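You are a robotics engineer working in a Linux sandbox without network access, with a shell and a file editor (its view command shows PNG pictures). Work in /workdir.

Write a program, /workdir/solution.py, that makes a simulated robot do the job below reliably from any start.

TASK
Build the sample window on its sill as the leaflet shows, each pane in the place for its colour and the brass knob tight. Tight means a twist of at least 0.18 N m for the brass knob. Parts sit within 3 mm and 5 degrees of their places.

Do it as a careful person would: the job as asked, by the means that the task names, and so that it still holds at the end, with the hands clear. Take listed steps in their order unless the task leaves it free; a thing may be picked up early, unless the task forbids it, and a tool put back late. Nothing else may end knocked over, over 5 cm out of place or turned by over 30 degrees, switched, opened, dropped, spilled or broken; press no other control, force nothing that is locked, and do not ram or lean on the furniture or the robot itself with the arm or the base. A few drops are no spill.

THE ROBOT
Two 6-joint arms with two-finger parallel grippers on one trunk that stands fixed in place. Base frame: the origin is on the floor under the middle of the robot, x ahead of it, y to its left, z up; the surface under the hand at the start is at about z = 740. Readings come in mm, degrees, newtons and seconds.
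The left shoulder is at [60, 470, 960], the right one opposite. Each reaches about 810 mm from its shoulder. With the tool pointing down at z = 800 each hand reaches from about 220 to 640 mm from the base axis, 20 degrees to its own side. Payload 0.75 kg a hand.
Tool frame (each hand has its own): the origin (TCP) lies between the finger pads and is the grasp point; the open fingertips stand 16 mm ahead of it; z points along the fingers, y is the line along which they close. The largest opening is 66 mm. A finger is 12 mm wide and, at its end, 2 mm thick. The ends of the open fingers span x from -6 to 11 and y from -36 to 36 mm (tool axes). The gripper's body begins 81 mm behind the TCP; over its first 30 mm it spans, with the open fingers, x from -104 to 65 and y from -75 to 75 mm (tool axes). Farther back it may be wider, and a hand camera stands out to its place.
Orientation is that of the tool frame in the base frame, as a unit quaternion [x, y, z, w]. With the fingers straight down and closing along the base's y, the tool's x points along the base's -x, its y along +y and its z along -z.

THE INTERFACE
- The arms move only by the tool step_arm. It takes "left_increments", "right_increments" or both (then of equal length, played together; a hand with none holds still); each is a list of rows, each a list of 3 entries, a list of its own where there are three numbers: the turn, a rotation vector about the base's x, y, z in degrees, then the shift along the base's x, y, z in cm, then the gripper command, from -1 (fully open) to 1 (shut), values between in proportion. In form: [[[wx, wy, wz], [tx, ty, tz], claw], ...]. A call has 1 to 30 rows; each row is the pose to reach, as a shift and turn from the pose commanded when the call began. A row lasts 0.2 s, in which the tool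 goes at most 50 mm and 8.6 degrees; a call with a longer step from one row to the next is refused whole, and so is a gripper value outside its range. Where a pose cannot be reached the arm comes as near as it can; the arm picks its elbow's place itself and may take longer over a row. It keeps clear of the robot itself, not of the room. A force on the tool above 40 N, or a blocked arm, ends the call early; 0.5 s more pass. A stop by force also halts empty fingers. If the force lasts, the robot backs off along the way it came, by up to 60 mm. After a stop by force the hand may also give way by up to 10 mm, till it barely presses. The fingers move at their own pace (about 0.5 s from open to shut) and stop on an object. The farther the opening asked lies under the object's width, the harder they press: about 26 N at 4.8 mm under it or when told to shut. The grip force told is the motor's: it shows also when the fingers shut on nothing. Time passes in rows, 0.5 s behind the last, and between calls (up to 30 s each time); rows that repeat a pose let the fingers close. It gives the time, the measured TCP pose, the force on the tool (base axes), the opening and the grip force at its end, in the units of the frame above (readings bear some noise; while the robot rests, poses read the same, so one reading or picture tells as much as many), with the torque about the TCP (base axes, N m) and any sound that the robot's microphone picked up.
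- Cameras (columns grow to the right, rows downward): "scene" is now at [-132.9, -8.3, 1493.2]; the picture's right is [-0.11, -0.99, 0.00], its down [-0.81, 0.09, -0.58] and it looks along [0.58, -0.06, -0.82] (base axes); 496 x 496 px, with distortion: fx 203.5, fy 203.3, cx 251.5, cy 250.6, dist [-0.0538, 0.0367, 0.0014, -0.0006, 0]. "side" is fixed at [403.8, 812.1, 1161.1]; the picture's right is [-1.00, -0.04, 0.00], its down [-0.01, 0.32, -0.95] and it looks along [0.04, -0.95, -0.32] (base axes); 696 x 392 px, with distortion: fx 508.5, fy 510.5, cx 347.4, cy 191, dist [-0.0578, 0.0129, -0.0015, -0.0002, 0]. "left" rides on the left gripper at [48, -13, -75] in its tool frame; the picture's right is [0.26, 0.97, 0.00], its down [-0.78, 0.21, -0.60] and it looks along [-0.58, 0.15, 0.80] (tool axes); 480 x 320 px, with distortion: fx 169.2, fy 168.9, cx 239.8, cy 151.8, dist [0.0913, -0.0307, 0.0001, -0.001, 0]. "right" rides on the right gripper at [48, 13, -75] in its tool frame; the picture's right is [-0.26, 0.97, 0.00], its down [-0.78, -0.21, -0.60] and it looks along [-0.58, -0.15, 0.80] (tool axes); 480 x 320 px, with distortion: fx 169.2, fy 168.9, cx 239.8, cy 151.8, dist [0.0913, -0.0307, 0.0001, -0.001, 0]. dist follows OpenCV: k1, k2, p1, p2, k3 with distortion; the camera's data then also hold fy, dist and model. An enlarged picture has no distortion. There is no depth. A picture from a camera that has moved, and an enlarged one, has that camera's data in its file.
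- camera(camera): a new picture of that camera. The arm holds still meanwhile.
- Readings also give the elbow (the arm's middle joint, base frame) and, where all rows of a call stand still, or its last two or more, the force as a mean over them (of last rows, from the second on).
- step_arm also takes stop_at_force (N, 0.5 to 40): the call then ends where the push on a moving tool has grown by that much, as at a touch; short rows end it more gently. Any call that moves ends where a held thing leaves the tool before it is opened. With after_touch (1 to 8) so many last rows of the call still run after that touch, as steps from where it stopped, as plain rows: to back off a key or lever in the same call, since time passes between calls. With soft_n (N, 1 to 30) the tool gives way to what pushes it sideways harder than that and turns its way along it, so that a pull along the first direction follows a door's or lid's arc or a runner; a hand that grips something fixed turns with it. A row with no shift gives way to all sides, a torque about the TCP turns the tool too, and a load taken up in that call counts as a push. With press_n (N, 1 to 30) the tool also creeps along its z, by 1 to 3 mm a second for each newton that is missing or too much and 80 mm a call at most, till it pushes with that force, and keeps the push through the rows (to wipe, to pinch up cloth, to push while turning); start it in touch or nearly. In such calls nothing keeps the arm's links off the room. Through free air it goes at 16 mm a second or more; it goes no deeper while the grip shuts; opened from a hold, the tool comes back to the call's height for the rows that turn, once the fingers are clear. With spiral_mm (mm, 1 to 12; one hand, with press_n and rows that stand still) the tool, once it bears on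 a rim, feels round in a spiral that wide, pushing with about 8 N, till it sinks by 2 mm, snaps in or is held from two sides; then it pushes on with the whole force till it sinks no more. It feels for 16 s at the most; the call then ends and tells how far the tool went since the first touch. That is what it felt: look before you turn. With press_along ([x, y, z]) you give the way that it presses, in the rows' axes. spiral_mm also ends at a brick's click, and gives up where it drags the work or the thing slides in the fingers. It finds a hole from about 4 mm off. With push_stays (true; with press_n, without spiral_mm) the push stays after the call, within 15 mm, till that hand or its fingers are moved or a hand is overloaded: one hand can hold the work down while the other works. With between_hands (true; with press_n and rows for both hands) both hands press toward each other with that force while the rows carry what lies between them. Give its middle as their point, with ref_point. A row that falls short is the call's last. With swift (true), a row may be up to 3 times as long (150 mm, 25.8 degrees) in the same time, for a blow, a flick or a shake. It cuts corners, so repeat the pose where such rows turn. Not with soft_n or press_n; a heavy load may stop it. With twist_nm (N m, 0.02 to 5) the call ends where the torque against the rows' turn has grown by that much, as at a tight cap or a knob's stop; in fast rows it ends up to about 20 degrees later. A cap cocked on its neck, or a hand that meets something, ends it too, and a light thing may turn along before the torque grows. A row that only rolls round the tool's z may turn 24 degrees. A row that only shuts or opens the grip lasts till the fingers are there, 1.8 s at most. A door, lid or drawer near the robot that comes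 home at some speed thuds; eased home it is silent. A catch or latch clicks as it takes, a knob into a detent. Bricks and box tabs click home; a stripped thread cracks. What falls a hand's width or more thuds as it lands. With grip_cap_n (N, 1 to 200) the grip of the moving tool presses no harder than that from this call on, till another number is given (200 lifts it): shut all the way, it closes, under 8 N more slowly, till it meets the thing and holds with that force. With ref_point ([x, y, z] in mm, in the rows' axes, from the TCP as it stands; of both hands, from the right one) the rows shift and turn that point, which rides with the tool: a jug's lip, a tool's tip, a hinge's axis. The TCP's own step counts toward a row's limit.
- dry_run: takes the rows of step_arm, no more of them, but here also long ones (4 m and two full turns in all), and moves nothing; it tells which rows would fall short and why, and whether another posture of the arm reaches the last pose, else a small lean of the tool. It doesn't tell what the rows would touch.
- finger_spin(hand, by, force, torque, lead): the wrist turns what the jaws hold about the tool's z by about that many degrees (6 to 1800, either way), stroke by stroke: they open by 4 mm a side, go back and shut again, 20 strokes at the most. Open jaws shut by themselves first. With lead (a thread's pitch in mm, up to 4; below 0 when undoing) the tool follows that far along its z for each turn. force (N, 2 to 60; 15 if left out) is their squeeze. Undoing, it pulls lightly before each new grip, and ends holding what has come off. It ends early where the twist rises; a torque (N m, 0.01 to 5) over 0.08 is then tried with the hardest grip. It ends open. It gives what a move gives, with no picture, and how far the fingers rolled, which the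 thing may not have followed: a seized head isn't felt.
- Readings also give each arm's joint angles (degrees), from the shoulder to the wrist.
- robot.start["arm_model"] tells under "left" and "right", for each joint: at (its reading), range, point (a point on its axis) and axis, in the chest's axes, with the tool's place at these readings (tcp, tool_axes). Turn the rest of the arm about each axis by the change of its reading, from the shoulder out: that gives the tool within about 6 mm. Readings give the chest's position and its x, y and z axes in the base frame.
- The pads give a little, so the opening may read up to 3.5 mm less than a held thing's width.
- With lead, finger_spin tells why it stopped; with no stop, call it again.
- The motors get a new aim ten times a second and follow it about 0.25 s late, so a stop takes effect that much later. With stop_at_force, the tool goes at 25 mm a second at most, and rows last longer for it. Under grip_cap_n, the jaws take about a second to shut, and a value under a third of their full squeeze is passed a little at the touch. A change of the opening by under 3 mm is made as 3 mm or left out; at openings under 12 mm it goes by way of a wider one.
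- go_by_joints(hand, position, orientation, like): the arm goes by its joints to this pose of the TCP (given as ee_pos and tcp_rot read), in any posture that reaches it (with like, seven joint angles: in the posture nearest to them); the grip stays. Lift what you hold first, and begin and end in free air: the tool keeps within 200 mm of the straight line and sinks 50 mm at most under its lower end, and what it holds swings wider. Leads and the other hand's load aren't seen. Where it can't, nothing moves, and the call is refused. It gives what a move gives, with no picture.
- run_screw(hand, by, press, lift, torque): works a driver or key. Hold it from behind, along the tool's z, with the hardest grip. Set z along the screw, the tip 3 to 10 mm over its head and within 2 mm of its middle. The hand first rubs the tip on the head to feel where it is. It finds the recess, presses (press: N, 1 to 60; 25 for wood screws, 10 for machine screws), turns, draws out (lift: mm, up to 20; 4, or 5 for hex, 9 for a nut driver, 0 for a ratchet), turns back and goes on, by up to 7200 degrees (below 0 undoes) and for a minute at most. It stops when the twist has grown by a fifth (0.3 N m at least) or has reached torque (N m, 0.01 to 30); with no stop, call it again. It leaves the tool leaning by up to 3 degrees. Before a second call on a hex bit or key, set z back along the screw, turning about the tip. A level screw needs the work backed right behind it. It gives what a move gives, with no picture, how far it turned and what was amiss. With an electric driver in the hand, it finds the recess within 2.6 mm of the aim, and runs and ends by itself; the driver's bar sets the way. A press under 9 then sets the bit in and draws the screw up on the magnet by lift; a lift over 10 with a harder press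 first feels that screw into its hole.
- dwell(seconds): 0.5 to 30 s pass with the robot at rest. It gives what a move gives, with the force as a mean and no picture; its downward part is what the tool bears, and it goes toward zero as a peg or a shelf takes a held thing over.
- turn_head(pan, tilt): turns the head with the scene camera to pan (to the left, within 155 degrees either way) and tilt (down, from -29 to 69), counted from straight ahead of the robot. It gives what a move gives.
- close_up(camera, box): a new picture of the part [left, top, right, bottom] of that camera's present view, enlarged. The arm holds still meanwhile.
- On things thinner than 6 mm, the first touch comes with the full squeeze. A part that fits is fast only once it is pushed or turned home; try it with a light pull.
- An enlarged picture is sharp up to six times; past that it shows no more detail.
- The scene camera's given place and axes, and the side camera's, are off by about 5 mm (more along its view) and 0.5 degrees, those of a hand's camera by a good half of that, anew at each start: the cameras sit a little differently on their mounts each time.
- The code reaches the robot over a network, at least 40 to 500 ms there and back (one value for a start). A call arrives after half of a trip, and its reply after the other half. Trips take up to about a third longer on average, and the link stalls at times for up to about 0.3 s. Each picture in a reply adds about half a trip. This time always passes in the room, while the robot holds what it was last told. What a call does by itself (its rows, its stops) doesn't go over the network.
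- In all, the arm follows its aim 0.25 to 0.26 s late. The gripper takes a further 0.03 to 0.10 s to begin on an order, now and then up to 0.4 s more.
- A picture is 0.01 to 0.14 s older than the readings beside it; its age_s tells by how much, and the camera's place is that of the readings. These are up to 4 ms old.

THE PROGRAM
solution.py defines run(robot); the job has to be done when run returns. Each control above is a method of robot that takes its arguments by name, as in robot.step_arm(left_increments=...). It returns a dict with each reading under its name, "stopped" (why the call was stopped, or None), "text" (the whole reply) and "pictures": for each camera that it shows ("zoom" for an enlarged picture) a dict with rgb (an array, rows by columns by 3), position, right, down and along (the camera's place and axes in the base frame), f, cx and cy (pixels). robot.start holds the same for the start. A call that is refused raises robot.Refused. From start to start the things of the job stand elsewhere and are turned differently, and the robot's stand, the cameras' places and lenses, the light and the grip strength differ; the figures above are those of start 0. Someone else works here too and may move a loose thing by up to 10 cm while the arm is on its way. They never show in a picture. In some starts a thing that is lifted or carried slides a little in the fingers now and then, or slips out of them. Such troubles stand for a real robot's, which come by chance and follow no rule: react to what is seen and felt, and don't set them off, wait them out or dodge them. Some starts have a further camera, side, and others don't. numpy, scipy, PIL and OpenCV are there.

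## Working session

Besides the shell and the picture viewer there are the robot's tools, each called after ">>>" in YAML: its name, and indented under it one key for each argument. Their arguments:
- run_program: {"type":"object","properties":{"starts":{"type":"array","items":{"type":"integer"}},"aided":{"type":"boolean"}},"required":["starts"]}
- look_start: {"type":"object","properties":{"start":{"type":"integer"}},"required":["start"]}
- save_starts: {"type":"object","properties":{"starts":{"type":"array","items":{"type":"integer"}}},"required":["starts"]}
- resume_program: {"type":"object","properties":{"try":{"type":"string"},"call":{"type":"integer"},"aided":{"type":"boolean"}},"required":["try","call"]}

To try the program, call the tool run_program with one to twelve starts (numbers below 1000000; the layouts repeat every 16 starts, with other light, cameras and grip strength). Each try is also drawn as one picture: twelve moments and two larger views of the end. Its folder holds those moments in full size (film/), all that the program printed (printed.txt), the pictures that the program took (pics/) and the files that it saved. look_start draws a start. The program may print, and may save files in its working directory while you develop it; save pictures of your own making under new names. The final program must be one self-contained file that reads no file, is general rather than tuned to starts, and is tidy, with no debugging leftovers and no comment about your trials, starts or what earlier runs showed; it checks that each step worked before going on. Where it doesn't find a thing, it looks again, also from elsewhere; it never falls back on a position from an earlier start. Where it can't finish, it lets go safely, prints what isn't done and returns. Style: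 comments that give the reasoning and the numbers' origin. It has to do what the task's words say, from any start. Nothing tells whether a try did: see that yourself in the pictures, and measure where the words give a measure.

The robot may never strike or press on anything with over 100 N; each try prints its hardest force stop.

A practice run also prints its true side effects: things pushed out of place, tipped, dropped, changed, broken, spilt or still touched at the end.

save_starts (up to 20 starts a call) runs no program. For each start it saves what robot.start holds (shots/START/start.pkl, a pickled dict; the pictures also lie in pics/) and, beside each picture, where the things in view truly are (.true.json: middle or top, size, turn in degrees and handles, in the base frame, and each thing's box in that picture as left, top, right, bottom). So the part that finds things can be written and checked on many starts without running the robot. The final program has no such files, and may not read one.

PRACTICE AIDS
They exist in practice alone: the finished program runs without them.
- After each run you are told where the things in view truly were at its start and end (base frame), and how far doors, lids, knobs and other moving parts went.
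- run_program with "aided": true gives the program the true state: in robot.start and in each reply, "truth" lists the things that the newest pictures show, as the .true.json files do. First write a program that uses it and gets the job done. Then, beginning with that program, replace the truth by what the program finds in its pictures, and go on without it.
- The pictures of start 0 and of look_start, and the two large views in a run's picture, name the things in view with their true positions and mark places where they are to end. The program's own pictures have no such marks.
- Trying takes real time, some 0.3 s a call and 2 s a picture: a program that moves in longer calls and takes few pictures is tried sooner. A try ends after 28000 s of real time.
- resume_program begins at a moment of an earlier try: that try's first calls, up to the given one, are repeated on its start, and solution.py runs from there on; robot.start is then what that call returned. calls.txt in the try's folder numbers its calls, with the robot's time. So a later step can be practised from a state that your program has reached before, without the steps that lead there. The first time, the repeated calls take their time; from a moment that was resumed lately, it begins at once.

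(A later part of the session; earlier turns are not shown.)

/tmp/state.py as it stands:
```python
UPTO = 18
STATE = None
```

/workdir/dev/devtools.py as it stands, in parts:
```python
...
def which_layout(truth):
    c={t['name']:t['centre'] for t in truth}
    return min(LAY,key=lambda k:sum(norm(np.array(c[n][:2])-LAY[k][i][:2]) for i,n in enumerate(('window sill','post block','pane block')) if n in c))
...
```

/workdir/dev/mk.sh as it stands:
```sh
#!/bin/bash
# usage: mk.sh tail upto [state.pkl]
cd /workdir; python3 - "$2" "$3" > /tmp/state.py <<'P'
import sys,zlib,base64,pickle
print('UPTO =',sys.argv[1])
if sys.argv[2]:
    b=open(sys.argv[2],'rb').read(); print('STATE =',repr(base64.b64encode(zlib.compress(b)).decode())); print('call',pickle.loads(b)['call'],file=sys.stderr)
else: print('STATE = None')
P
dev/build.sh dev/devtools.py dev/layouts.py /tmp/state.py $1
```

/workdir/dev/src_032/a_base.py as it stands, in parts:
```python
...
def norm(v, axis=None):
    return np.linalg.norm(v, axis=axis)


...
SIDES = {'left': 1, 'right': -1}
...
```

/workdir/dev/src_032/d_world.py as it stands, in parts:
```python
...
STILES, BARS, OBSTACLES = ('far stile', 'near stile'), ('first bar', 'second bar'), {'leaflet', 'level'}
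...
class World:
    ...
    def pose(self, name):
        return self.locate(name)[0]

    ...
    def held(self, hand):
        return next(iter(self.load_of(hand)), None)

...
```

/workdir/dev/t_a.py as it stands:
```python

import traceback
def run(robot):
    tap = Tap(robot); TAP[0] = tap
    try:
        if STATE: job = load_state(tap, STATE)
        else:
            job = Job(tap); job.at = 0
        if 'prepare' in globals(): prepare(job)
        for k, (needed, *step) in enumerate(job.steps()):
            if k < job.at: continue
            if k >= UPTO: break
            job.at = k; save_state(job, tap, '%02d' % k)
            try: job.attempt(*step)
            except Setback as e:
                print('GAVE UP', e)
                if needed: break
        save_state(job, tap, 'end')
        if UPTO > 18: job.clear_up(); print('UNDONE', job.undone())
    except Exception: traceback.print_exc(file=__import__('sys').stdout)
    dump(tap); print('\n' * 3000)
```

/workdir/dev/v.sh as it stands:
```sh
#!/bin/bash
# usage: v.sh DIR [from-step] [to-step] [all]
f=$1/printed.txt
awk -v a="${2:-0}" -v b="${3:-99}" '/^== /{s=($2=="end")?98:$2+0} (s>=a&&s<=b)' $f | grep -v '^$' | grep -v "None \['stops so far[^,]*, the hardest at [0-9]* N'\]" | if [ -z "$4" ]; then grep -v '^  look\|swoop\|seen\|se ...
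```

```bash
cd /workdir; cat > dev/t_drop.py <<'E'
def prepare(job):
    plan = dict(DROPS.get(which_layout(job.robot.start['truth']), {})); tap = job.robot; real = tap.step_arm; gone = collections.Counter(); print('DROPS', plan)
    def step_arm(**a):
        for hand in SIDES:
            rows, name = a.get(hand + '_increments'), job.world.held(hand)
            key = name and next((k for k in plan if k in name), None)
            if rows and key and rows[0][2] == 1:
                pts = np.array([[0, 0, 0]] + [r[1] for r in rows]) * 10; far = gone[name] + np.cumsum(norm(np.diff(pts, axis=0), 1)); gone[name] = far[-1]
                if far[-1] > plan[key]:
                    k = int(np.argmax(far > plan.pop(key))); claw = 1 - 2 * (job.world.opening[hand] + 5) / 66
                    rows = rows[:k] + [[*rows[min(k + j, len(rows) - 1)][:2], claw] for j in range(3)]
                    real(**{hand + '_increments': rows[-30:]}); r = real(**{hand + '_increments': [[[0, 0, 0], [0, 0, 0], 1]] * 4})
                    print('INJECT drop', name, 'at', job.world.pose(name)[:3, 3], [(t['centre'], t['yaw'], t.get('tilt')) for t in r.get('truth', []) if name in TN.get(t['name'], [])])
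                    return dict(r, stopped='injected')
        return real(**a)
    tap.step_arm = step_arm
TN={'window mullion':['mullion'],'window stile':list(STILES),'frosted pane':['frosted'],'bronze pane':['bronze'],'tinted pane':['blue'],'solar pane':['green'],'glazing bar':list(BARS),'head rail':['rail'],'brass knob':['knob']}
E
cat > dev/drops1.py <<'E'
DROPS = {2: {'mullion': 38, 'bar': 38, 'knob': 38}, 3: {'stile': 38, 'rail': 38, 'bar': 200}, 4: {'bronze': 38, 'green': 38, 'rail': 200, 'knob': 200}, 5: {'stile': 200, 'frosted': 38, 'blue': 38}}
E
cat dev/drops1.py dev/t_drop.py dev/t_a.py > /tmp/tail.py; dev/mk.sh /tmp/tail.py 18
```

```text
2449 solution.py
```

```bash
cat /tmp/bash_jobs.1000/bd84524eaa7d/stdout
```

```text
layout 0 (525, -10)
  strokes ('R w27 at(0,16) tilt 50 az 0 camdn', 105)
layout 1 (475, -60)
  strokes ('R w27 at(0,16) tilt 35 az 0 camdn', 150)
layout 2 (475, 40)
  strokes ('L w27 at(0,16) tilt 40 az 0 camdn', 140)
layout 3 (525, -60)
  strokes ('R w27 at(0,16) tilt 45 az 0 camdn', 125)
layout 4 (425, 40)
  fetch knob 18.3s L w27 at(0,16) tilt 30 az -30 camup [538.  20.] -> [270. 220.]
  strokes ('L w27 at(0,16) tilt 35 az 0 camdn', 170)
layout 5 (525, -60)
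  strokes ('R w27 at(0,16) tilt 45 az 0 camdn', 125)
layout 6 (425, 90)
  fetch knob 15.6s L w27 at(0,16) tilt 30 az -45 camdn [551.  77.] -> [240. 180.]
  strokes ('L w27 at(0,16) tilt 5 az 0 camdn', 330)
layout 7 (475, -110)
  fetch second bar 34.5s R w20 at(0,8) tilt 20 az 80 camup [ 582. -158.] -> [ 330. -260.]
  fetch knob 10.1s R w27 at(0,20) tilt 40 az 45 camdn [573.   4.] -> [300.  20.]
  strokes ('R w27 at(0,16) tilt 5 az 0 camdn', 210)
layout 8 (575, -60)
  fetch knob 6.8s R w27 at(0,16) tilt 35 az 30 camdn [ 677. -183.] -> [ 420. -300.]
  pull 6.4s pane block bronze R w5 at(0,28) tilt 0 az -97 cam [-29.78   3.66  -0.  ] 30
  push back R w0 at(0,8) tilt 5 az -7 camdn
  strokes ('R w27 at(0,16) tilt 50 az 0 camdn', 100)
layout 9 (525, -110)
  fetch first bar 31.2s R w44 at(-17,8) tilt 35 az 53 camdn [629. -88.] -> [330. -60.]
  strokes ('R w27 at(0,16) tilt 45 az 0 camdn', 150)
layout 10 (425, -10)
  fetch knob 18.0s R w27 at(0,16) tilt 30 az 45 camdn [544. -69.] -> [ 300. -260.]
  strokes ('R w27 at(0,16) tilt 45 az 0 camdn', 150)
layout 11 (525, 90)
  fetch knob 8.7s L w27 at(0,16) tilt 25 az -15 camdn [636. 255.] -> [330. -20.]
  pull 5.1s pane block bronze R w5 at(0,28) tilt 0 az -80 cam [-59.09 -10.42  -0.  ] 60
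  push back R w0 at(0,8) tilt 5 az 10 camdn
  strokes ('L w27 at(0,16) tilt 40 az 0 camdn', 140)
layout 12 (575, 40)
  pull 5.8s pane block bronze R w5 at(0,28) tilt 0 az -57 cam [-41.93 -27.23  -0.  ] 50
  push back R w0 at(0,8) tilt 5 az 33 camdn
  strokes ('L w27 at(0,16) tilt 50 az 0 camdn', 90)
layout 13 (425, 40)
  fetch second bar 51.1s R w20 at(0,8) tilt 25 az 40 camdn [ 559. -126.] -> [ 270. -100.]
  strokes ('L w27 at(0,16) tilt 35 az 0 camdn', 170)
layout 14 (425, 90)
  strokes ('L w27 at(0,16) tilt 5 az 0 camdn', 330)
layout 15 (575, -10)
  pull 5.7s pane block bronze R w5 at(0,28) tilt 0 az -80 cam [-68.94 -12.16  -0.  ] 70
  push back R w0 at(0,8) tilt 5 az 10 camdn
  strokes ('R w27 at(0,16) tilt 55 az 0 camdn', 85)
```

>>> run_program:
  starts: [66,67,68,69]
  aided: true

```text
start 66: the program ran to its end; ended at 1173 s after 652 calls; force stops 0; side effects: none; picture: runs/034_start66/film.png
truly, at the start (base frame, mm): window stile middle [546.0, 335.0, 837.0], turned -97.0 degrees; window mullion middle [476.0, 344.0, 845.0], turned -97.0 degrees; window stile middle [407.0, 353.0, 837.0], turned 83.0 degrees; frosted pane middle [468.0, -258.0, 781.0], turned -93.0 degrees; bronze pane middle [368.0, -252.0, 781.0], turned -93.0 degrees; tinted pane middle [518.0, -261.0, 781.0], turned -93.0 degrees; solar pane middle [418.0, -255.0, 781.0], turned -93.0 degrees; glazing bar middle [248.0, 105.0, 748.0], turned 88.0 degrees; glazing bar middle [247.0, -49.0, 748.0], turned 95.0 degrees; head rail middle [339.0, 7.0, 749.0], turned -84.0 degrees; brass knob middle [307.0, 211.0, 752.0], turned -129.0 degrees; window sill middle [475.0, 40.0, 755.0], turned -90.0 degrees; pane block middle [443.0, -257.0, 750.0], turned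 -93.0 degrees; post block middle [476.0, 344.0, 754.0], turned -97.0 degrees
truly, at the end (base frame, mm): window stile middle [475.0, 164.0, 839.0], turned -90.0 degrees; window mullion middle [475.0, 40.0, 847.0], turned -90.0 degrees; window stile middle [475.0, -84.0, 839.0], turned 90.0 degrees; frosted pane middle [475.0, 102.0, 802.0], turned -90.0 degrees; bronze pane middle [475.0, -22.0, 802.0], turned 90.0 degrees; tinted pane middle [518.0, -261.0, 781.0], turned -93.0 degrees; solar pane middle [419.0, -255.0, 781.0], turned -93.0 degrees; glazing bar middle [250.0, 101.0, 748.0], turned 88.0 degrees; glazing bar middle [475.0, 101.0, 843.0], turned -90.0 degrees; head rail middle [339.0, 7.0, 749.0], turned -84.0 degrees; brass knob middle [307.0, 211.0, 752.0], turned -129.0 degrees; window sill middle [475.0, 40.0, 755.0], turned -90.0 degrees; pane block middle [444.0, -257.0, 750.0], turned -93.0 degrees; post block middle [477.0, 344.0, 754.0], turned -97.0 degrees

start 67: the program ran to its end; ended at 1836 s after 1283 calls; force stops 1, the hardest at 40 N; side effects: win bar0 is still touched; picture: runs/034_start67/film.png
truly, at the start (base frame, mm): window stile middle [644.0, 289.0, 837.0], turned -60.0 degrees; window mullion middle [583.0, 254.0, 845.0], turned -60.0 degrees; window stile middle [523.0, 219.0, 837.0], turned 120.0 degrees; frosted pane middle [533.0, -393.0, 781.0], turned -66.0 degrees; bronze pane middle [442.0, -434.0, 781.0], turned -66.0 degrees; tinted pane middle [579.0, -372.0, 781.0], turned -66.0 degrees; solar pane middle [488.0, -413.0, 781.0], turned -66.0 degrees; glazing bar middle [299.0, -149.0, 748.0], turned -97.0 degrees; glazing bar middle [365.0, -93.0, 748.0], turned -94.0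 degrees; head rail middle [418.0, -72.0, 749.0], turned -90.0 degrees; brass knob middle [399.0, -264.0, 752.0], turned -63.0 degrees; window sill middle [525.0, -60.0, 755.0], turned -90.0 degrees; pane block middle [511.0, -403.0, 750.0], turned -66.0 degrees; post block middle [583.0, 254.0, 754.0], turned -60.0 degrees
truly, at the end (base frame, mm): window stile middle [525.0, 64.0, 839.0], turned -90.0 degrees; window mullion middle [525.0, -60.0, 847.0], turned -90.0 degrees; window stile middle [525.0, -184.0, 839.0], turned 90.0 degrees; frosted pane middle [525.0, 3.0, 802.0], turned 90.0 degrees; bronze pane middle [525.0, -121.0, 802.0], turned -90.0 degrees; tinted pane middle [579.0, -372.0, 781.0], turned -66.0 degrees; solar pane middle [488.0, -413.0, 781.0], turned -66.0 degrees; glazing bar middle [519.0, -120.0, 1005.0], turned 89.0 degrees; glazing bar middle [525.0, 3.0, 843.0], turned -90.0 degrees; head rail middle [418.0, -72.0, 749.0], turned -90.0 degrees; brass knob middle [399.0, -264.0, 752.0], turned -63.0 degrees; window sill middle [525.0, -60.0, 755.0], turned -90.0 degrees; leaflet middle [777.0, -63.0, 873.0], turned -89.0 degrees; pane block middle [511.0, -403.0, 750.0], turned -66.0 degrees

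start 68: the program ran to its end; ended at 1934 s after 908 calls; force stops 0; side effects: none; picture: runs/034_start68/film.png
truly, at the start (base frame, mm): window stile middle [496.0, 308.0, 837.0], turned -82.0 degrees; window mullion middle [427.0, 298.0, 845.0], turned -82.0 degrees; window stile middle [358.0, 289.0, 837.0], turned 98.0 degrees; frosted pane middle [441.0, -285.0, 781.0], turned -89.0 degrees; bronze pane middle [341.0, -287.0, 781.0], turned -89.0 degrees; tinted pane middle [491.0, -285.0, 781.0], turned -89.0 degrees; solar pane middle [391.0, -286.0, 781.0], turned -89.0 degrees; glazing bar middle [315.0, 415.0, 748.0], turned -7.0 degrees; glazing bar middle [362.0, -162.0, 748.0], turned 180.0 degrees; head rail middle [300.0, 27.0, 749.0], turned -93.0 degrees; brass knob middle [538.0, 20.0, 752.0], turned 44.0 degrees; window sill middle [425.0, 40.0, 755.0], turned -90.0 degrees; post block middle [427.0, 298.0, 754.0], turned -82.0 degrees; pane block middle [416.0, -286.0, 750.0], turned -89.0 degrees; leaflet middle [712.0, -64.0, 873.0], turned -78.0 degrees
truly, at the end (base frame, mm): window stile middle [425.0, -84.0, 839.0], turned 90.0 degrees; window mullion middle [425.0, 40.0, 848.0], turned -90.0 degrees; window stile middle [425.0, 164.0, 839.0], turned -90.0 degrees; frosted pane middle [425.0, 102.0, 802.0], turned -90.0 degrees; bronze pane middle [425.0, -23.0, 802.0], turned 90.0 degrees; tinted pane middle [425.0, 101.0, 884.0], turned -90.0 degrees; solar pane middle [425.0, -23.0, 884.0], turned -90.0 degrees; glazing bar middle [425.0, 102.0, 843.0], turned 90.0 degrees; glazing bar middle [425.0, -23.0, 843.0], turned -90.0 degrees; head rail middle [426.0, 39.0, 926.0], turned -90.0 degrees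; brass knob middle [587.0, 9.0, 756.0], turned 59.0 degrees; window sill middle [425.0, 40.0, 755.0], turned -90.0 degrees; leaflet middle [712.0, -64.0, 873.0], turned -78.0 degrees; pane block middle [415.0, -285.0, 750.0], turned -89.0 degrees; post block middle [427.0, 298.0, 754.0], turned -82.0 degrees

start 69: the program ran to its end; ended at 1704 s after 1255 calls; force stops 0; side effects: win stile r is still touched; picture: runs/034_start69/film.png
truly, at the start (base frame, mm): window stile middle [633.0, 177.0, 837.0], turned -108.0 degrees; window mullion middle [567.0, 199.0, 845.0], turned -108.0 degrees; window stile middle [500.0, 221.0, 837.0], turned 72.0 degrees; frosted pane middle [564.0, -423.0, 781.0], turned -123.0 degrees; bronze pane middle [481.0, -368.0, 781.0], turned -123.0 degrees; tinted pane middle [606.0, -450.0, 781.0], turned -123.0 degrees; solar pane middle [523.0, -395.0, 781.0], turned -123.0 degrees; glazing bar middle [386.0, 157.0, 748.0], turned -84.0 degrees; glazing bar middle [346.0, -315.0, 748.0], turned 36.0 degrees; head rail middle [420.0, -93.0, 749.0], turned -85.0 degrees; brass knob middle [359.0, -22.0, 752.0], turned 170.0 degrees; pane block middle [544.0, -409.0, 750.0], turned -123.0 degrees; window sill middle [525.0, -60.0, 755.0], turned -90.0 degrees
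truly, at the end (base frame, mm): window stile middle [525.0, 64.0, 839.0], turned -90.0 degrees; window mullion middle [525.0, -60.0, 847.0], turned -90.0 degrees; window stile middle [526.0, -181.0, 873.0], turned 0.0 degrees; frosted pane middle [564.0, -423.0, 781.0], turned -123.0 degrees; bronze pane middle [481.0, -368.0, 781.0], turned -123.0 degrees; tinted pane middle [606.0, -450.0, 781.0], turned -123.0 degrees; solar pane middle [523.0, -395.0, 781.0], turned -123.0 degrees; glazing bar middle [384.0, 156.0, 748.0], turned -84.0 degrees; glazing bar middle [346.0, -315.0, 748.0], turned 36.0 degrees; head rail middle [420.0, -93.0, 749.0], turned -85.0 degrees; brass knob middle [359.0, -22.0, 752.0], turned 170.0 degrees; window sill middle [525.0, -60.0, 755.0], turned -90.0 degrees; pane block middle [544.0, -409.0, 750.0], turned -123.0 degrees; leaflet middle [868.0, 28.0, 873.0], turned -93.0 degrees; post block middle [565.0, 200.0, 754.0], turned -109.0 degrees
```

```bash
cd /workdir; for s in 66 67; do echo "######## $s"; W=190 dev/v.sh runs/034_start$s | grep -v "reconsider\|MOVED\|lock\|SHIFTED" | cut -c1-190 | head -120; done
```

```text
######## 66
DROPS {'mullion': 38, 'bar': 38, 'knob': 38}
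== 00 (call 0, 0 s)
== 01 (call 46, 100 s)
== 02 (call 46, 100 s)
== 03 (call 46, 100 s)
== 04 (call 46, 100 s)
== 05 (call 46, 100 s)
== 06 (call 46, 100 s)
== 07 (call 46, 100 s)
mullion L w24 at(0,132) tilt 20 az 82 camup seat cost 0.7
INJECT drop mullion at [476.36 343.81 766.79] [([477.0, 344.0, 846.0], -97.0, 0)]
SETBACK the mullion slipped out of the left hand
mullion L w24 at(0,132) tilt 20 az -98 camup seat cost 0.7
   left [ 0.31 -0.15 -0.08 -0.35  0.02  0.42]
== 08 (call 140, 258 s)
far stile L w26 at(0,132) tilt 10 az -8 camdn seat cost 0.1
   left [ 0.16 -0.03 -0.01 -0.08  0.06 -0.16]
== 09 (call 202, 325 s)
near stile L w24 at(0,60) tilt 50 az -98 camup pass cost 3.1
near stile R w24 at(0,130) tilt 30 az 91 camup seat cost 0.5
   left [ 0.01 -0.21 -0.56  0.36  0.05 -0.11]
== 10 (call 294, 446 s)
bronze R w5 at(0,28) tilt 20 az -94 camup seat cost 5.6
   left [ 0.36 -0.12 -1.1  -0.09  0.11  0.18]
== 11 (call 358, 538 s)
frosted R w5 at(42,0) tilt 50 az 86 camup pass cost 6.4
frosted L w5 at(12,27) tilt 79 az -8 camup seat cost 4.1
   left [ 0.45 -0.09 -0.77  0.04  0.02 -0.18]
== 12 (call 444, 686 s)
first bar L w20 at(0,8) tilt 0 az -142 cam seat cost 2.5
INJECT drop first bar at [246.02 104.76 747.89] [([251.0, 102.0, 748.0], 88.0, 0), ([247.0, -49.0, 748.0], 95.0, 0)]
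SETBACK the first bar slipped out of the left hand
second bar L w20 at(0,8) tilt 10 az 94 camup seat cost 2.6
   left [-0.94 -0.31  0.8  -0.06  0.13 -0.16]
== 13 (call 532, 856 s)
first bar L w20 at(34,-6) tilt 12 az 136 cam pass cost 5.5
SETBACK the first bar is not where it was
first bar L w19 at(-34,0) tilt 33 az -89 camup pass cost 7.5
SETBACK the first bar is not between the fingers
first bar L w19 at(-34,0) tilt 17 az -85 camdn pass cost 7.5
SETBACK the first bar is not between the fingers
first bar L w19 at(-34,0) tilt 47 az -90 camdn pass cost 9.3
SETBACK the first bar is not where it was
first bar L w16 at(-34,0) tilt 10 az 85 camup pass cost 5.4
SETBACK the first bar is not where it was
first bar L w16 at(-34,0) tilt 6 az -174 cam pass cost 6.2
SETBACK the first bar is not where it was
first bar L w20 at(-17,-6) tilt 49 az -89 camup pass cost 6.3
SETBACK the first bar is not where it was
first bar L w19 at(-34,0) tilt 15 az 101 camup pass cost 7.1
SETBACK the first bar is not where it was
GAVE UP the first bar is not where it was
== end (call 652, 1173 s)
######## 67
DROPS {'stile': 38, 'rail': 38, 'bar': 200}
== 00 (call 0, 0 s)
== 01 (call 46, 100 s)
== 02 (call 46, 100 s)
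== 03 (call 46, 100 s)
== 04 (call 46, 100 s)
== 05 (call 46, 100 s)
== 06 (call 46, 100 s)
== 07 (call 46, 100 s)
mullion L w24 at(0,60) tilt 50 az -62 camup pass cost 3.6
mullion R w24 at(-1,130) tilt 30 az 91 camup seat cost 1.0
   left [-0.13 -0.07 -0.33 -0.   -0.04 -0.15]
== 08 (call 137, 255 s)
far stile L w26 at(0,85) tilt 30 az 28 camdn seat cost 1.3
INJECT drop far stile at [647.27 280.3  767.48] [([643.0, 289.0, 839.0], -60.0, 0), ([521.0, 219.0, 837.0], 120.0, 0)]
   left [ 0.15  0.13 -0.29 -0.18 -0.02 -0.43]
== 09 (call 199, 332 s)
near stile L w26 at(0,35) tilt 60 az 28 camup pass cost 3.0
near stile R w26 at(0,133) tilt 23 az 30 camdn seat cost 0.2
   left [-0.03 -0.02  0.23 -0.03  0.06  0.08]
== 10 (call 279, 443 s)
bronze R w5 at(0,28) tilt 10 az 111 camup seat cost 4.0
   left [-0.13 -0.17 -0.82  0.04 -0.    0.02]
== 11 (call 338, 526 s)
frosted R w5 at(0,28) tilt 40 az -66 camup seat cost 9.8
   left [ 1.23  0.24 -0.45 -0.11  0.06  0.08]
== 12 (call 403, 624 s)
first bar R w20 at(0,8) tilt 35 az -97 camup seat cost 7.2
   #422 step_arm None ['heard: thud']
INJECT drop first bar at [ 296.24 -152.31  791.1 ] [([326.0, -92.0, 750.0], 97.0, 90), ([365.0, -93.0, 748.0], -94.0, 0)]
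SETBACK the first bar slipped out of the right hand
first bar L w20 at(-17,-6) tilt 52 az -109 camup pass cost 9.8
SETBACK the first bar is not where it was
second bar L w20 at(-17,8) tilt 35 az -94 camdn seat cost 8.3
   MISSED
   MISSED
   left [-0.03 -0.01  0.86 -0.01 -0.18 -0.02]
== 13 (call 567, 908 s)
first bar R w23 at(0,8) tilt 25 az -5 camup seat cost 4.0
SETBACK the first bar is not between the fingers
first bar R w23 at(0,8) tilt 27 az -16 camup seat cost 5.4
SETBACK the first bar is not between the fingers
first bar L w23 at(-17,8) tilt 25 az 2 cam rest cost 7.8
SETBACK the first bar is not between the fingers
first bar R w23 at(0,8) tilt 42 az 60 camup seat cost 6.5
   #652 step_arm stopped in row 1 (right hand): the force on the tool passed its limit at 40 N (the readings are from after the stop); the commanded pose is now the measured one ['stopped in
   MISSED
   MISSED
   MISSED
   MISSED
   MISSED
   MISSED
SETBACK the first bar does not go in
first bar R w15 at(-2,10) tilt 31 az 53 camdn seat cost 8.8
   MISSED
   MISSED
   MISSED
   MISSED
   CAUGHT 76.07479518685349
   CAUGHT 75.4502686437128
   CAUGHT 75.76492206292022
   CAUGHT 75.05602206035908
   CAUGHT 76.29477027306223
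   CAUGHT 75.5482964857857
SETBACK the first bar sticks in its guides
first bar R w15 at(-2,8) tilt 31 az 53 camdn seat cost 11.5
   MISSED
   MISSED
   MISSED
SETBACK the first bar or the sill is not where it should be
first bar R w15 at(-2,11) tilt 31 az 53 camdn seat cost 14.3
   MISSED
   MISSED
   MISSED
   MISSED
   MISSED
   MISSED
SETBACK the first bar does not go in
first bar R w15 at(-2,54) tilt 31 az 53 camdn seat cost 6.7
SETBACK the first bar or the sill is not where it should be
GAVE UP the first bar or the sill is not where it should be
== end (call 1283, 1835 s)
```

```bash
cd /workdir; for s in 68 69; do echo "######## $s"; W=190 dev/v.sh runs/034_start$s | grep -v "reconsider\|MOVED\|lock\|SHIFTED" | cut -c1-190 | head -130; done
```

```text
######## 68
DROPS {'bronze': 38, 'green': 38, 'rail': 200, 'knob': 200}
== 00 (call 0, 0 s)
== 01 (call 46, 113 s)
== 02 (call 46, 113 s)
== 03 (call 46, 113 s)
== 04 (call 46, 113 s)
fetch knob L w27 at(0,16) tilt 30 az -28 camup [260. 260.]
INJECT drop knob at [541.52  23.06 778.7 ] [([587.0, 9.0, 756.0], 59.0, 134)]
SETBACK the knob slipped out of the left hand
== 05 (call 77, 198 s)
== 06 (call 77, 198 s)
== 07 (call 77, 198 s)
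mullion L w24 at(0,132) tilt 10 az -81 camup seat cost 0.4
   left [-0.08  0.09 -0.18  0.04  0.13  0.18]
== 08 (call 139, 310 s)
near stile L w24 at(0,132) tilt 0 az 49 cam seat cost 0.0
   left [ 0.23  0.22 -0.22  0.01 -0.05 -0.15]
== 09 (call 206, 413 s)
far stile L w24 at(0,35) tilt 60 az -82 camup pass cost 3.0
far stile R w24 at(-1,131) tilt 17 az 31 camup seat cost 0.1
   left [-0.09 -0.2  -0.44  0.07  0.02 -0.66]
== 10 (call 289, 572 s)
bronze R w5 at(0,28) tilt 10 az 90 camup seat cost 4.1
INJECT drop bronze at [ 346.94 -286.53  779.96] [([343.0, -285.0, 781.0], -89.0, 5)]
SETBACK the bronze slipped out of the right hand
bronze R w5 at(0,28) tilt 11 az -107 camup seat cost 4.1
   left [-0.18 -0.15 -1.55  0.13 -0.41  0.23]
== 11 (call 374, 761 s)
frosted R w5 at(42,0) tilt 60 az 91 camdn pass cost 6.4
frosted L w4 at(-3,27) tilt 60 az -110 camup seat cost 2.2
   left [ 0.6   0.03 -1.03  0.15 -0.02 -0.22]
== 12 (call 459, 928 s)
first bar L w20 at(0,8) tilt 10 az 172 camup seat cost 1.4
   left [-0.68  0.02  0.34  0.23 -0.05 -0.04]
== 13 (call 523, 1047 s)
second bar R w20 at(0,8) tilt 10 az -1 camup seat cost 1.9
   left [ 0.54 -0.32  0.4   0.13 -0.05 -0.13]
== 14 (call 586, 1170 s)
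green R w5 at(0,28) tilt 20 az -89 camup seat cost 1.3
INJECT drop green at [ 396.34 -284.82  780.38] [([390.0, -285.0, 781.0], -89.0, 3)]
SETBACK the green slipped out of the right hand
green R w5 at(0,28) tilt 20 az 82 camup seat cost 1.3
   left [-0.53  0.06  0.08  0.13  0.59 -0.05]
== 15 (call 676, 1337 s)
blue R w5 at(42,0) tilt 40 az 90 camup pass cost 4.6
blue L w4 at(0,28) tilt 19 az -137 camup seat cost 0.8
   left [-0.1   0.08 -1.07  0.23 -0.43 -0.46]
== 16 (call 759, 1501 s)
rail L w28 at(0,4) tilt 20 az -92 camup seat cost 1.6
   #778 step_arm None ['heard: thud']
INJECT drop rail at [303.62  29.16 795.82] [([317.0, 48.0, 749.0], -92.0, 0)]
SETBACK the rail slipped out of the left hand
rail L w28 at(0,4) tilt 20 az -87 camdn seat cost 1.7
   left [ 0.72 -0.45 -0.   -0.08  0.27 -0.16]
== 17 (call 852, 1696 s)
SETBACK the knob is out of reach
SETBACK the knob is out of reach
SETBACK the knob is out of reach
knob R w27 at(0,20) tilt 45 az 59 camdn seat cost 7.6
SETBACK the knob is not where it was
SETBACK the knob is out of reach
SETBACK the knob is out of reach
knob R w27 at(0,16) tilt 44 az 70 camdn seat cost 4.8
SETBACK the knob is not where it was
knob R w27 at(0,20) tilt 51 az 57 camdn seat cost 4.1
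SETBACK the knob is not where it was
GAVE UP the knob is not where it was
== end (call 908, 1932 s)
######## 69
DROPS {'stile': 200, 'frosted': 38, 'blue': 38}
== 00 (call 0, 0 s)
== 01 (call 46, 106 s)
== 02 (call 46, 106 s)
== 03 (call 46, 106 s)
== 04 (call 46, 106 s)
== 05 (call 46, 106 s)
== 06 (call 46, 106 s)
== 07 (call 46, 106 s)
mullion L w24 at(0,60) tilt 50 az -109 camup pass cost 4.1
mullion R w23 at(0,130) tilt 30 az 89 camup seat cost 1.0
   left [-0.13 -0.05 -0.06 -0.27 -0.04 -0.16]
== 08 (call 131, 272 s)
near stile L w24 at(0,132) tilt 30 az 72 camup seat cost 1.2
INJECT drop near stile at [497.26 222.77 807.86] [([632.0, 177.0, 837.0], -108.0, 0), ([437.0, 188.0, 753.0], 30.0, 90)]
SETBACK the near stile slipped out of the left hand
far stile L w26 at(0,85) tilt 30 az -19 camdn seat cost 1.2
   left [ 0.18  0.39  0.21 -0.12  0.    0.24]
== 09 (call 223, 426 s)
near stile L w26 at(0,85) tilt 20 az 32 cam pass cost 2.6
near stile R w23 at(0,134) tilt 32 az 76 camdn seat cost 0.2
   MISSED
   CAUGHT 17.982399667626115
   CAUGHT 16.96150605721437
   CAUGHT 17.48032740407683
   CAUGHT 17.94358586062835
   CAUGHT 17.782632001098122
   CAUGHT 18.83794722545929
SETBACK the near stile sticks in its guides
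near stile R w23 at(1,135) tilt 30 az 52 camdn seat cost 2.6
   MISSED
   MISSED
   MISSED
   MISSED
   MISSED
   MISSED
SETBACK the near stile does not go in
near stile R w23 at(1,133) tilt 30 az 53 camdn seat cost 6.2
   MISSED
   MISSED
   MISSED
   MISSED
   MISSED
   MISSED
SETBACK the near stile does not go in
near stile R w23 at(1,131) tilt 30 az 53 camdn seat cost 8.3
   MISSED
   MISSED
   MISSED
   MISSED
   MISSED
   MISSED
SETBACK the near stile does not go in
near stile R w23 at(1,131) tilt 30 az 53 camdn seat cost 10.4
   MISSED
   MISSED
   MISSED
   MISSED
   MISSED
   MISSED
SETBACK the near stile does not go in
near stile R w23 at(1,130) tilt 30 az 53 camdn seat cost 12.1
   MISSED
   MISSED
   MISSED
   MISSED
   MISSED
   MISSED
SETBACK the near stile does not go in
near stile R w23 at(1,129) tilt 30 az 53 camdn seat cost 13.4
   MISSED
   MISSED
   MISSED
   MISSED
   MISSED
   MISSED
SETBACK the near stile does not go in
near stile R w23 at(1,129) tilt 30 az 54 camdn seat cost 14.8
   MISSED
   MISSED
   MISSED
   MISSED
   MISSED
   MISSED
SETBACK the near stile does not go in
GAVE UP the near stile does not go in
== end (call 1255, 1702 s)
```

```bash
cd /workdir; cat dev/looks.py; W=250 dev/v.sh runs/034_start66 12 13 all | grep -A32 "INJECT" | cut -c1-250; W=250 dev/v.sh runs/034_start66 13 13 all | head -20
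```

```text
import sys,cv2,numpy as np
d=sys.argv[1]; ims=[cv2.imread('%s/look%03d.jpg'%(d,int(i))) for i in sys.argv[2:]]
W=max(i.shape[1] for i in ims)
cv2.imwrite('/tmp/a.png',np.vstack([np.pad(i,((0,2),(0,W-i.shape[1]),(0,0))) for i in ims]))
INJECT drop first bar at [246.02 104.76 747.89] [([251.0, 102.0, 748.0], 88.0, 0), ([247.0, -49.0, 748.0], 95.0, 0)]
SETBACK the first bar slipped out of the left hand
  look 198 (#468) 0.1s s s s blue 57 0.57, bronze 26 0.70, far stile 89 0.88, frosted 29 0.67, green 56 0.44, knob 42 0.64, mullion 47 0.76, near stile 51 0.82, pane block 343 0.53, post block 68 0.93, rail 181 0.91, second bar 63 0.84, sill 373 0.76
   search sill 3.8 0.3
  look 199 (#468) 0.2s s s s blue 57 0.57, bronze 26 0.66, far stile 89 0.84, frosted 29 0.75, green 56 0.44, knob 42 0.64, mullion 45 0.82, near stile 50 0.82, pane block 343 0.53, post block 68 0.93, rail 181 0.91, second bar 63 0.84, sill 370 0.78
  look 200 (#468) 0.1s s s s blue 57 0.57, bronze 26 0.70, far stile 89 0.87, frosted 29 0.71, green 56 0.44, knob 42 0.64, mullion 47 0.76, near stile 51 0.82, pane block 343 0.53, post block 68 0.93, rail 181 0.91, second bar 63 0.84, sill 373 0.76
   search pane block 4.9 0.33
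  look 201 (#468) 0.2s s s s blue 57 0.58, bronze 26 0.70, far stile 89 0.87, frosted 29 0.81, green 56 0.54, knob 43 0.64, mullion 47 0.76, near stile 51 0.82, pane block 317 0.54, post block 68 0.93, rail 181 0.91, second bar 63 0.84, sill 374 0.77
  look 202 (#468) 0.1s s s s blue 57 0.57, bronze 26 0.70, far stile 89 0.87, frosted 29 0.81, green 56 0.44, knob 43 0.64, mullion 47 0.76, near stile 51 0.82, pane block 343 0.53, post block 68 0.93, rail 181 0.91, second bar 63 0.84, sill 373 0.77
   search post block 6.9 0.31
  look 203 (#468) 0.1s s s s blue 57 0.57, bronze 26 0.70, far stile 89 0.87, frosted 29 0.81, green 56 0.44, knob 43 0.64, mullion 47 0.76, near stile 51 0.82, pane block 343 0.53, post block 67 0.95, rail 181 0.91, second bar 63 0.84, sill 373 0.77
  look 204 (#468) 0.1s s s s blue 57 0.57, bronze 26 0.70, far stile 89 0.88, frosted 28 0.87, green 56 0.44, knob 43 0.65, mullion 47 0.76, near stile 51 0.82, pane block 343 0.53, post block 68 0.93, rail 181 0.91, second bar 63 0.84, sill 372 0.77
   search rail 4.9 0.34
  look 205 (#468) 0.2s s s s blue 57 0.57, bronze 26 0.70, far stile 89 0.88, frosted 28 0.87, green 56 0.44, knob 43 0.65, mullion 47 0.76, near stile 51 0.82, pane block 343 0.53, post block 68 0.93, rail 181 0.91, second bar 63 0.84, sill 372 0.77
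  look 206 (#468) 0.1s s s s blue 57 0.57, bronze 26 0.69, far stile 89 0.88, frosted 28 0.88, green 56 0.44, knob 43 0.65, mullion 47 0.76, near stile 51 0.82, pane block 343 0.53, post block 68 0.93, rail 182 0.91, second bar 63 0.84, sill 372 0.78
   search second bar 3.8 0.3
  look 207 (#468) 0.2s s s s blue 57 0.57, bronze 26 0.69, far stile 89 0.88, frosted 28 0.88, green 56 0.44, knob 43 0.65, mullion 47 0.76, near stile 51 0.82, pane block 343 0.53, post block 68 0.93, rail 182 0.91, second bar 64 0.72, sill 372 0.78
  look 208 (#468) 0.1s s s s blue 57 0.57, bronze 26 0.70, far stile 89 0.88, frosted 28 0.88, green 56 0.44, knob 43 0.65, mullion 47 0.76, near stile 51 0.82, pane block 343 0.53, post block 68 0.93, rail 182 0.91, second bar 63 0.84, sill 372 0.78
   search knob 5.3 0.3
  look 209 (#468) 0.1s s s s blue 57 0.57, bronze 26 0.70, far stile 89 0.88, frosted 28 0.88, green 56 0.44, knob 43 0.63, mullion 47 0.76, near stile 51 0.82, pane block 343 0.53, post block 68 0.93, rail 182 0.91, second bar 63 0.84, sill 372 0.78
   reconsider first bar 
   search first bar 3.3 0.29
   search first bar 3.0 0.41
  look 210 (#468) 0.4s s s s l r blue 66 0.63, bronze 26 0.70, far stile 92 0.88, first bar 128 0.42, frosted 37 0.72, green 67 0.50, knob 45 0.63, left 29 0.89, mullion 96 0.77, near stile 62 0.82, pane block 437 0.59, post block 68 0.93, rail 259 0
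   reconsider first bar -0.4(128 0.42)
  look 211 (#468) 0.3s s s s l r blue 66 0.63, bronze 26 0.70, far stile 92 0.88, first bar 130 0.42, frosted 38 0.74, green 67 0.50, knob 45 0.66, left 29 0.89, mullion 97 0.78, near stile 62 0.84, pane block 439 0.60, post block 68 0.93, rail 258 0
second bar L w20 at(0,8) tilt 10 az 94 camup seat cost 2.6
  look 212 (#474) 0.2s s l l left 96 0.94, near stile 6 0.72, pane block 31 0.70, rail 70 0.84, second bar 252 0.91, sill 39 0.56
   search second bar 4.1 0.26
  look 213 (#474) 0.2s s l l left 96 0.94, near stile 6 0.73, pane block 31 0.71, rail 74 0.80, second bar 254 0.91, sill 40 0.55
  look 214 (#480) 0.1s s l l left 114 0.95, near stile 3 0.65, pane block 24 0.70, rail 59 0.86, second bar 300 0.88, sill 32 0.68
   search second bar 3.4 0.25
  look 215 (#480) 0.2s s l l left 114 0.95, near stile 3 0.66, pane block 24 0.71, rail 59 0.86, second bar 301 0.85, sill 32 0.68
== 13 (call 532, 856 s)
first bar L w20 at(34,-6) tilt 12 az 136 cam pass cost 5.5
   search first bar 4.9 0.32
   search first bar 4.3 0.32
  look 234 (#537) 0.2s s l l first bar 252 0.18, knob 46 0.65, left 77 0.95, post block 23 0.88, rail 114 0.93, sill 22 0.24
  look 235 (#537) 0.2s s l l first bar 279 0.48, knob 46 0.59, left 77 0.95, post block 23 0.87, rail 114 0.92, sill 22 0.33
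  look 236 (#537) 0.4s s l l first bar 279 0.48, knob 45 0.55, left 77 0.95, post block 23 0.88, rail 114 0.92, sill 23 0.35
   reconsider first bar -1.8(252 0.18) 1.2(279 0.48) 1.3(279 0.48)
  look 237 (#537) 0.2s s l l first bar 282 0.48, knob 46 0.59, left 77 0.95, post block 23 0.87, rail 114 0.92, sill 22 0.26
   search first bar 4.6 0.32
  look 238 (#537) 0.2s s l l first bar 282 0.48, knob 46 0.59, left 77 0.95, post block 23 0.87, rail 114 0.92, sill 22 0.32
SETBACK the first bar is not where it was
  look 239 (#544) 0.1s s s s blue 58 0.57, bronze 26 0.67, far stile 82 0.85, first bar 61 0.65, green 58 0.43, knob 44 0.60, mullion 46 0.74, near stile 51 0.80, pane block 346 0.54, post block 67 0.94, rail 183 0.91, second bar 50 0.95, sill 387 0.
   search sill 3.8 0.31
  look 240 (#544) 0.2s s s s blue 58 0.57, bronze 26 0.65, far stile 80 0.80, first bar 61 0.65, green 58 0.43, knob 44 0.60, mullion 46 0.76, near stile 48 0.83, pane block 346 0.54, post block 67 0.94, rail 183 0.91, second bar 49 0.95, sill 381 0.
  look 241 (#544) 0.1s s s s blue 58 0.57, bronze 26 0.67, far stile 82 0.85, first bar 53 0.71, green 58 0.43, knob 44 0.60, mullion 46 0.74, near stile 51 0.80, pane block 346 0.53, post block 67 0.94, rail 183 0.91, second bar 48 0.95, sill 385 0.
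   search pane block 5.1 0.33
  look 242 (#544) 0.2s s s s blue 58 0.57, bronze 26 0.67, far stile 82 0.85, first bar 53 0.71, green 57 0.49, knob 44 0.60, mullion 46 0.74, near stile 51 0.80, pane block 344 0.54, post block 67 0.94, rail 183 0.91, second bar 48 0.95, sill 385 0.
  look 243 (#544) 0.1s s s s blue 58 0.57, bronze 26 0.67, far stile 82 0.85, first bar 53 0.71, green 58 0.44, knob 44 0.59, mullion 46 0.74, near stile 51 0.80, pane block 346 0.54, post block 67 0.94, rail 183 0.91, second bar 48 0.95, sill 385 0.
   search post block 7.0 0.31
```

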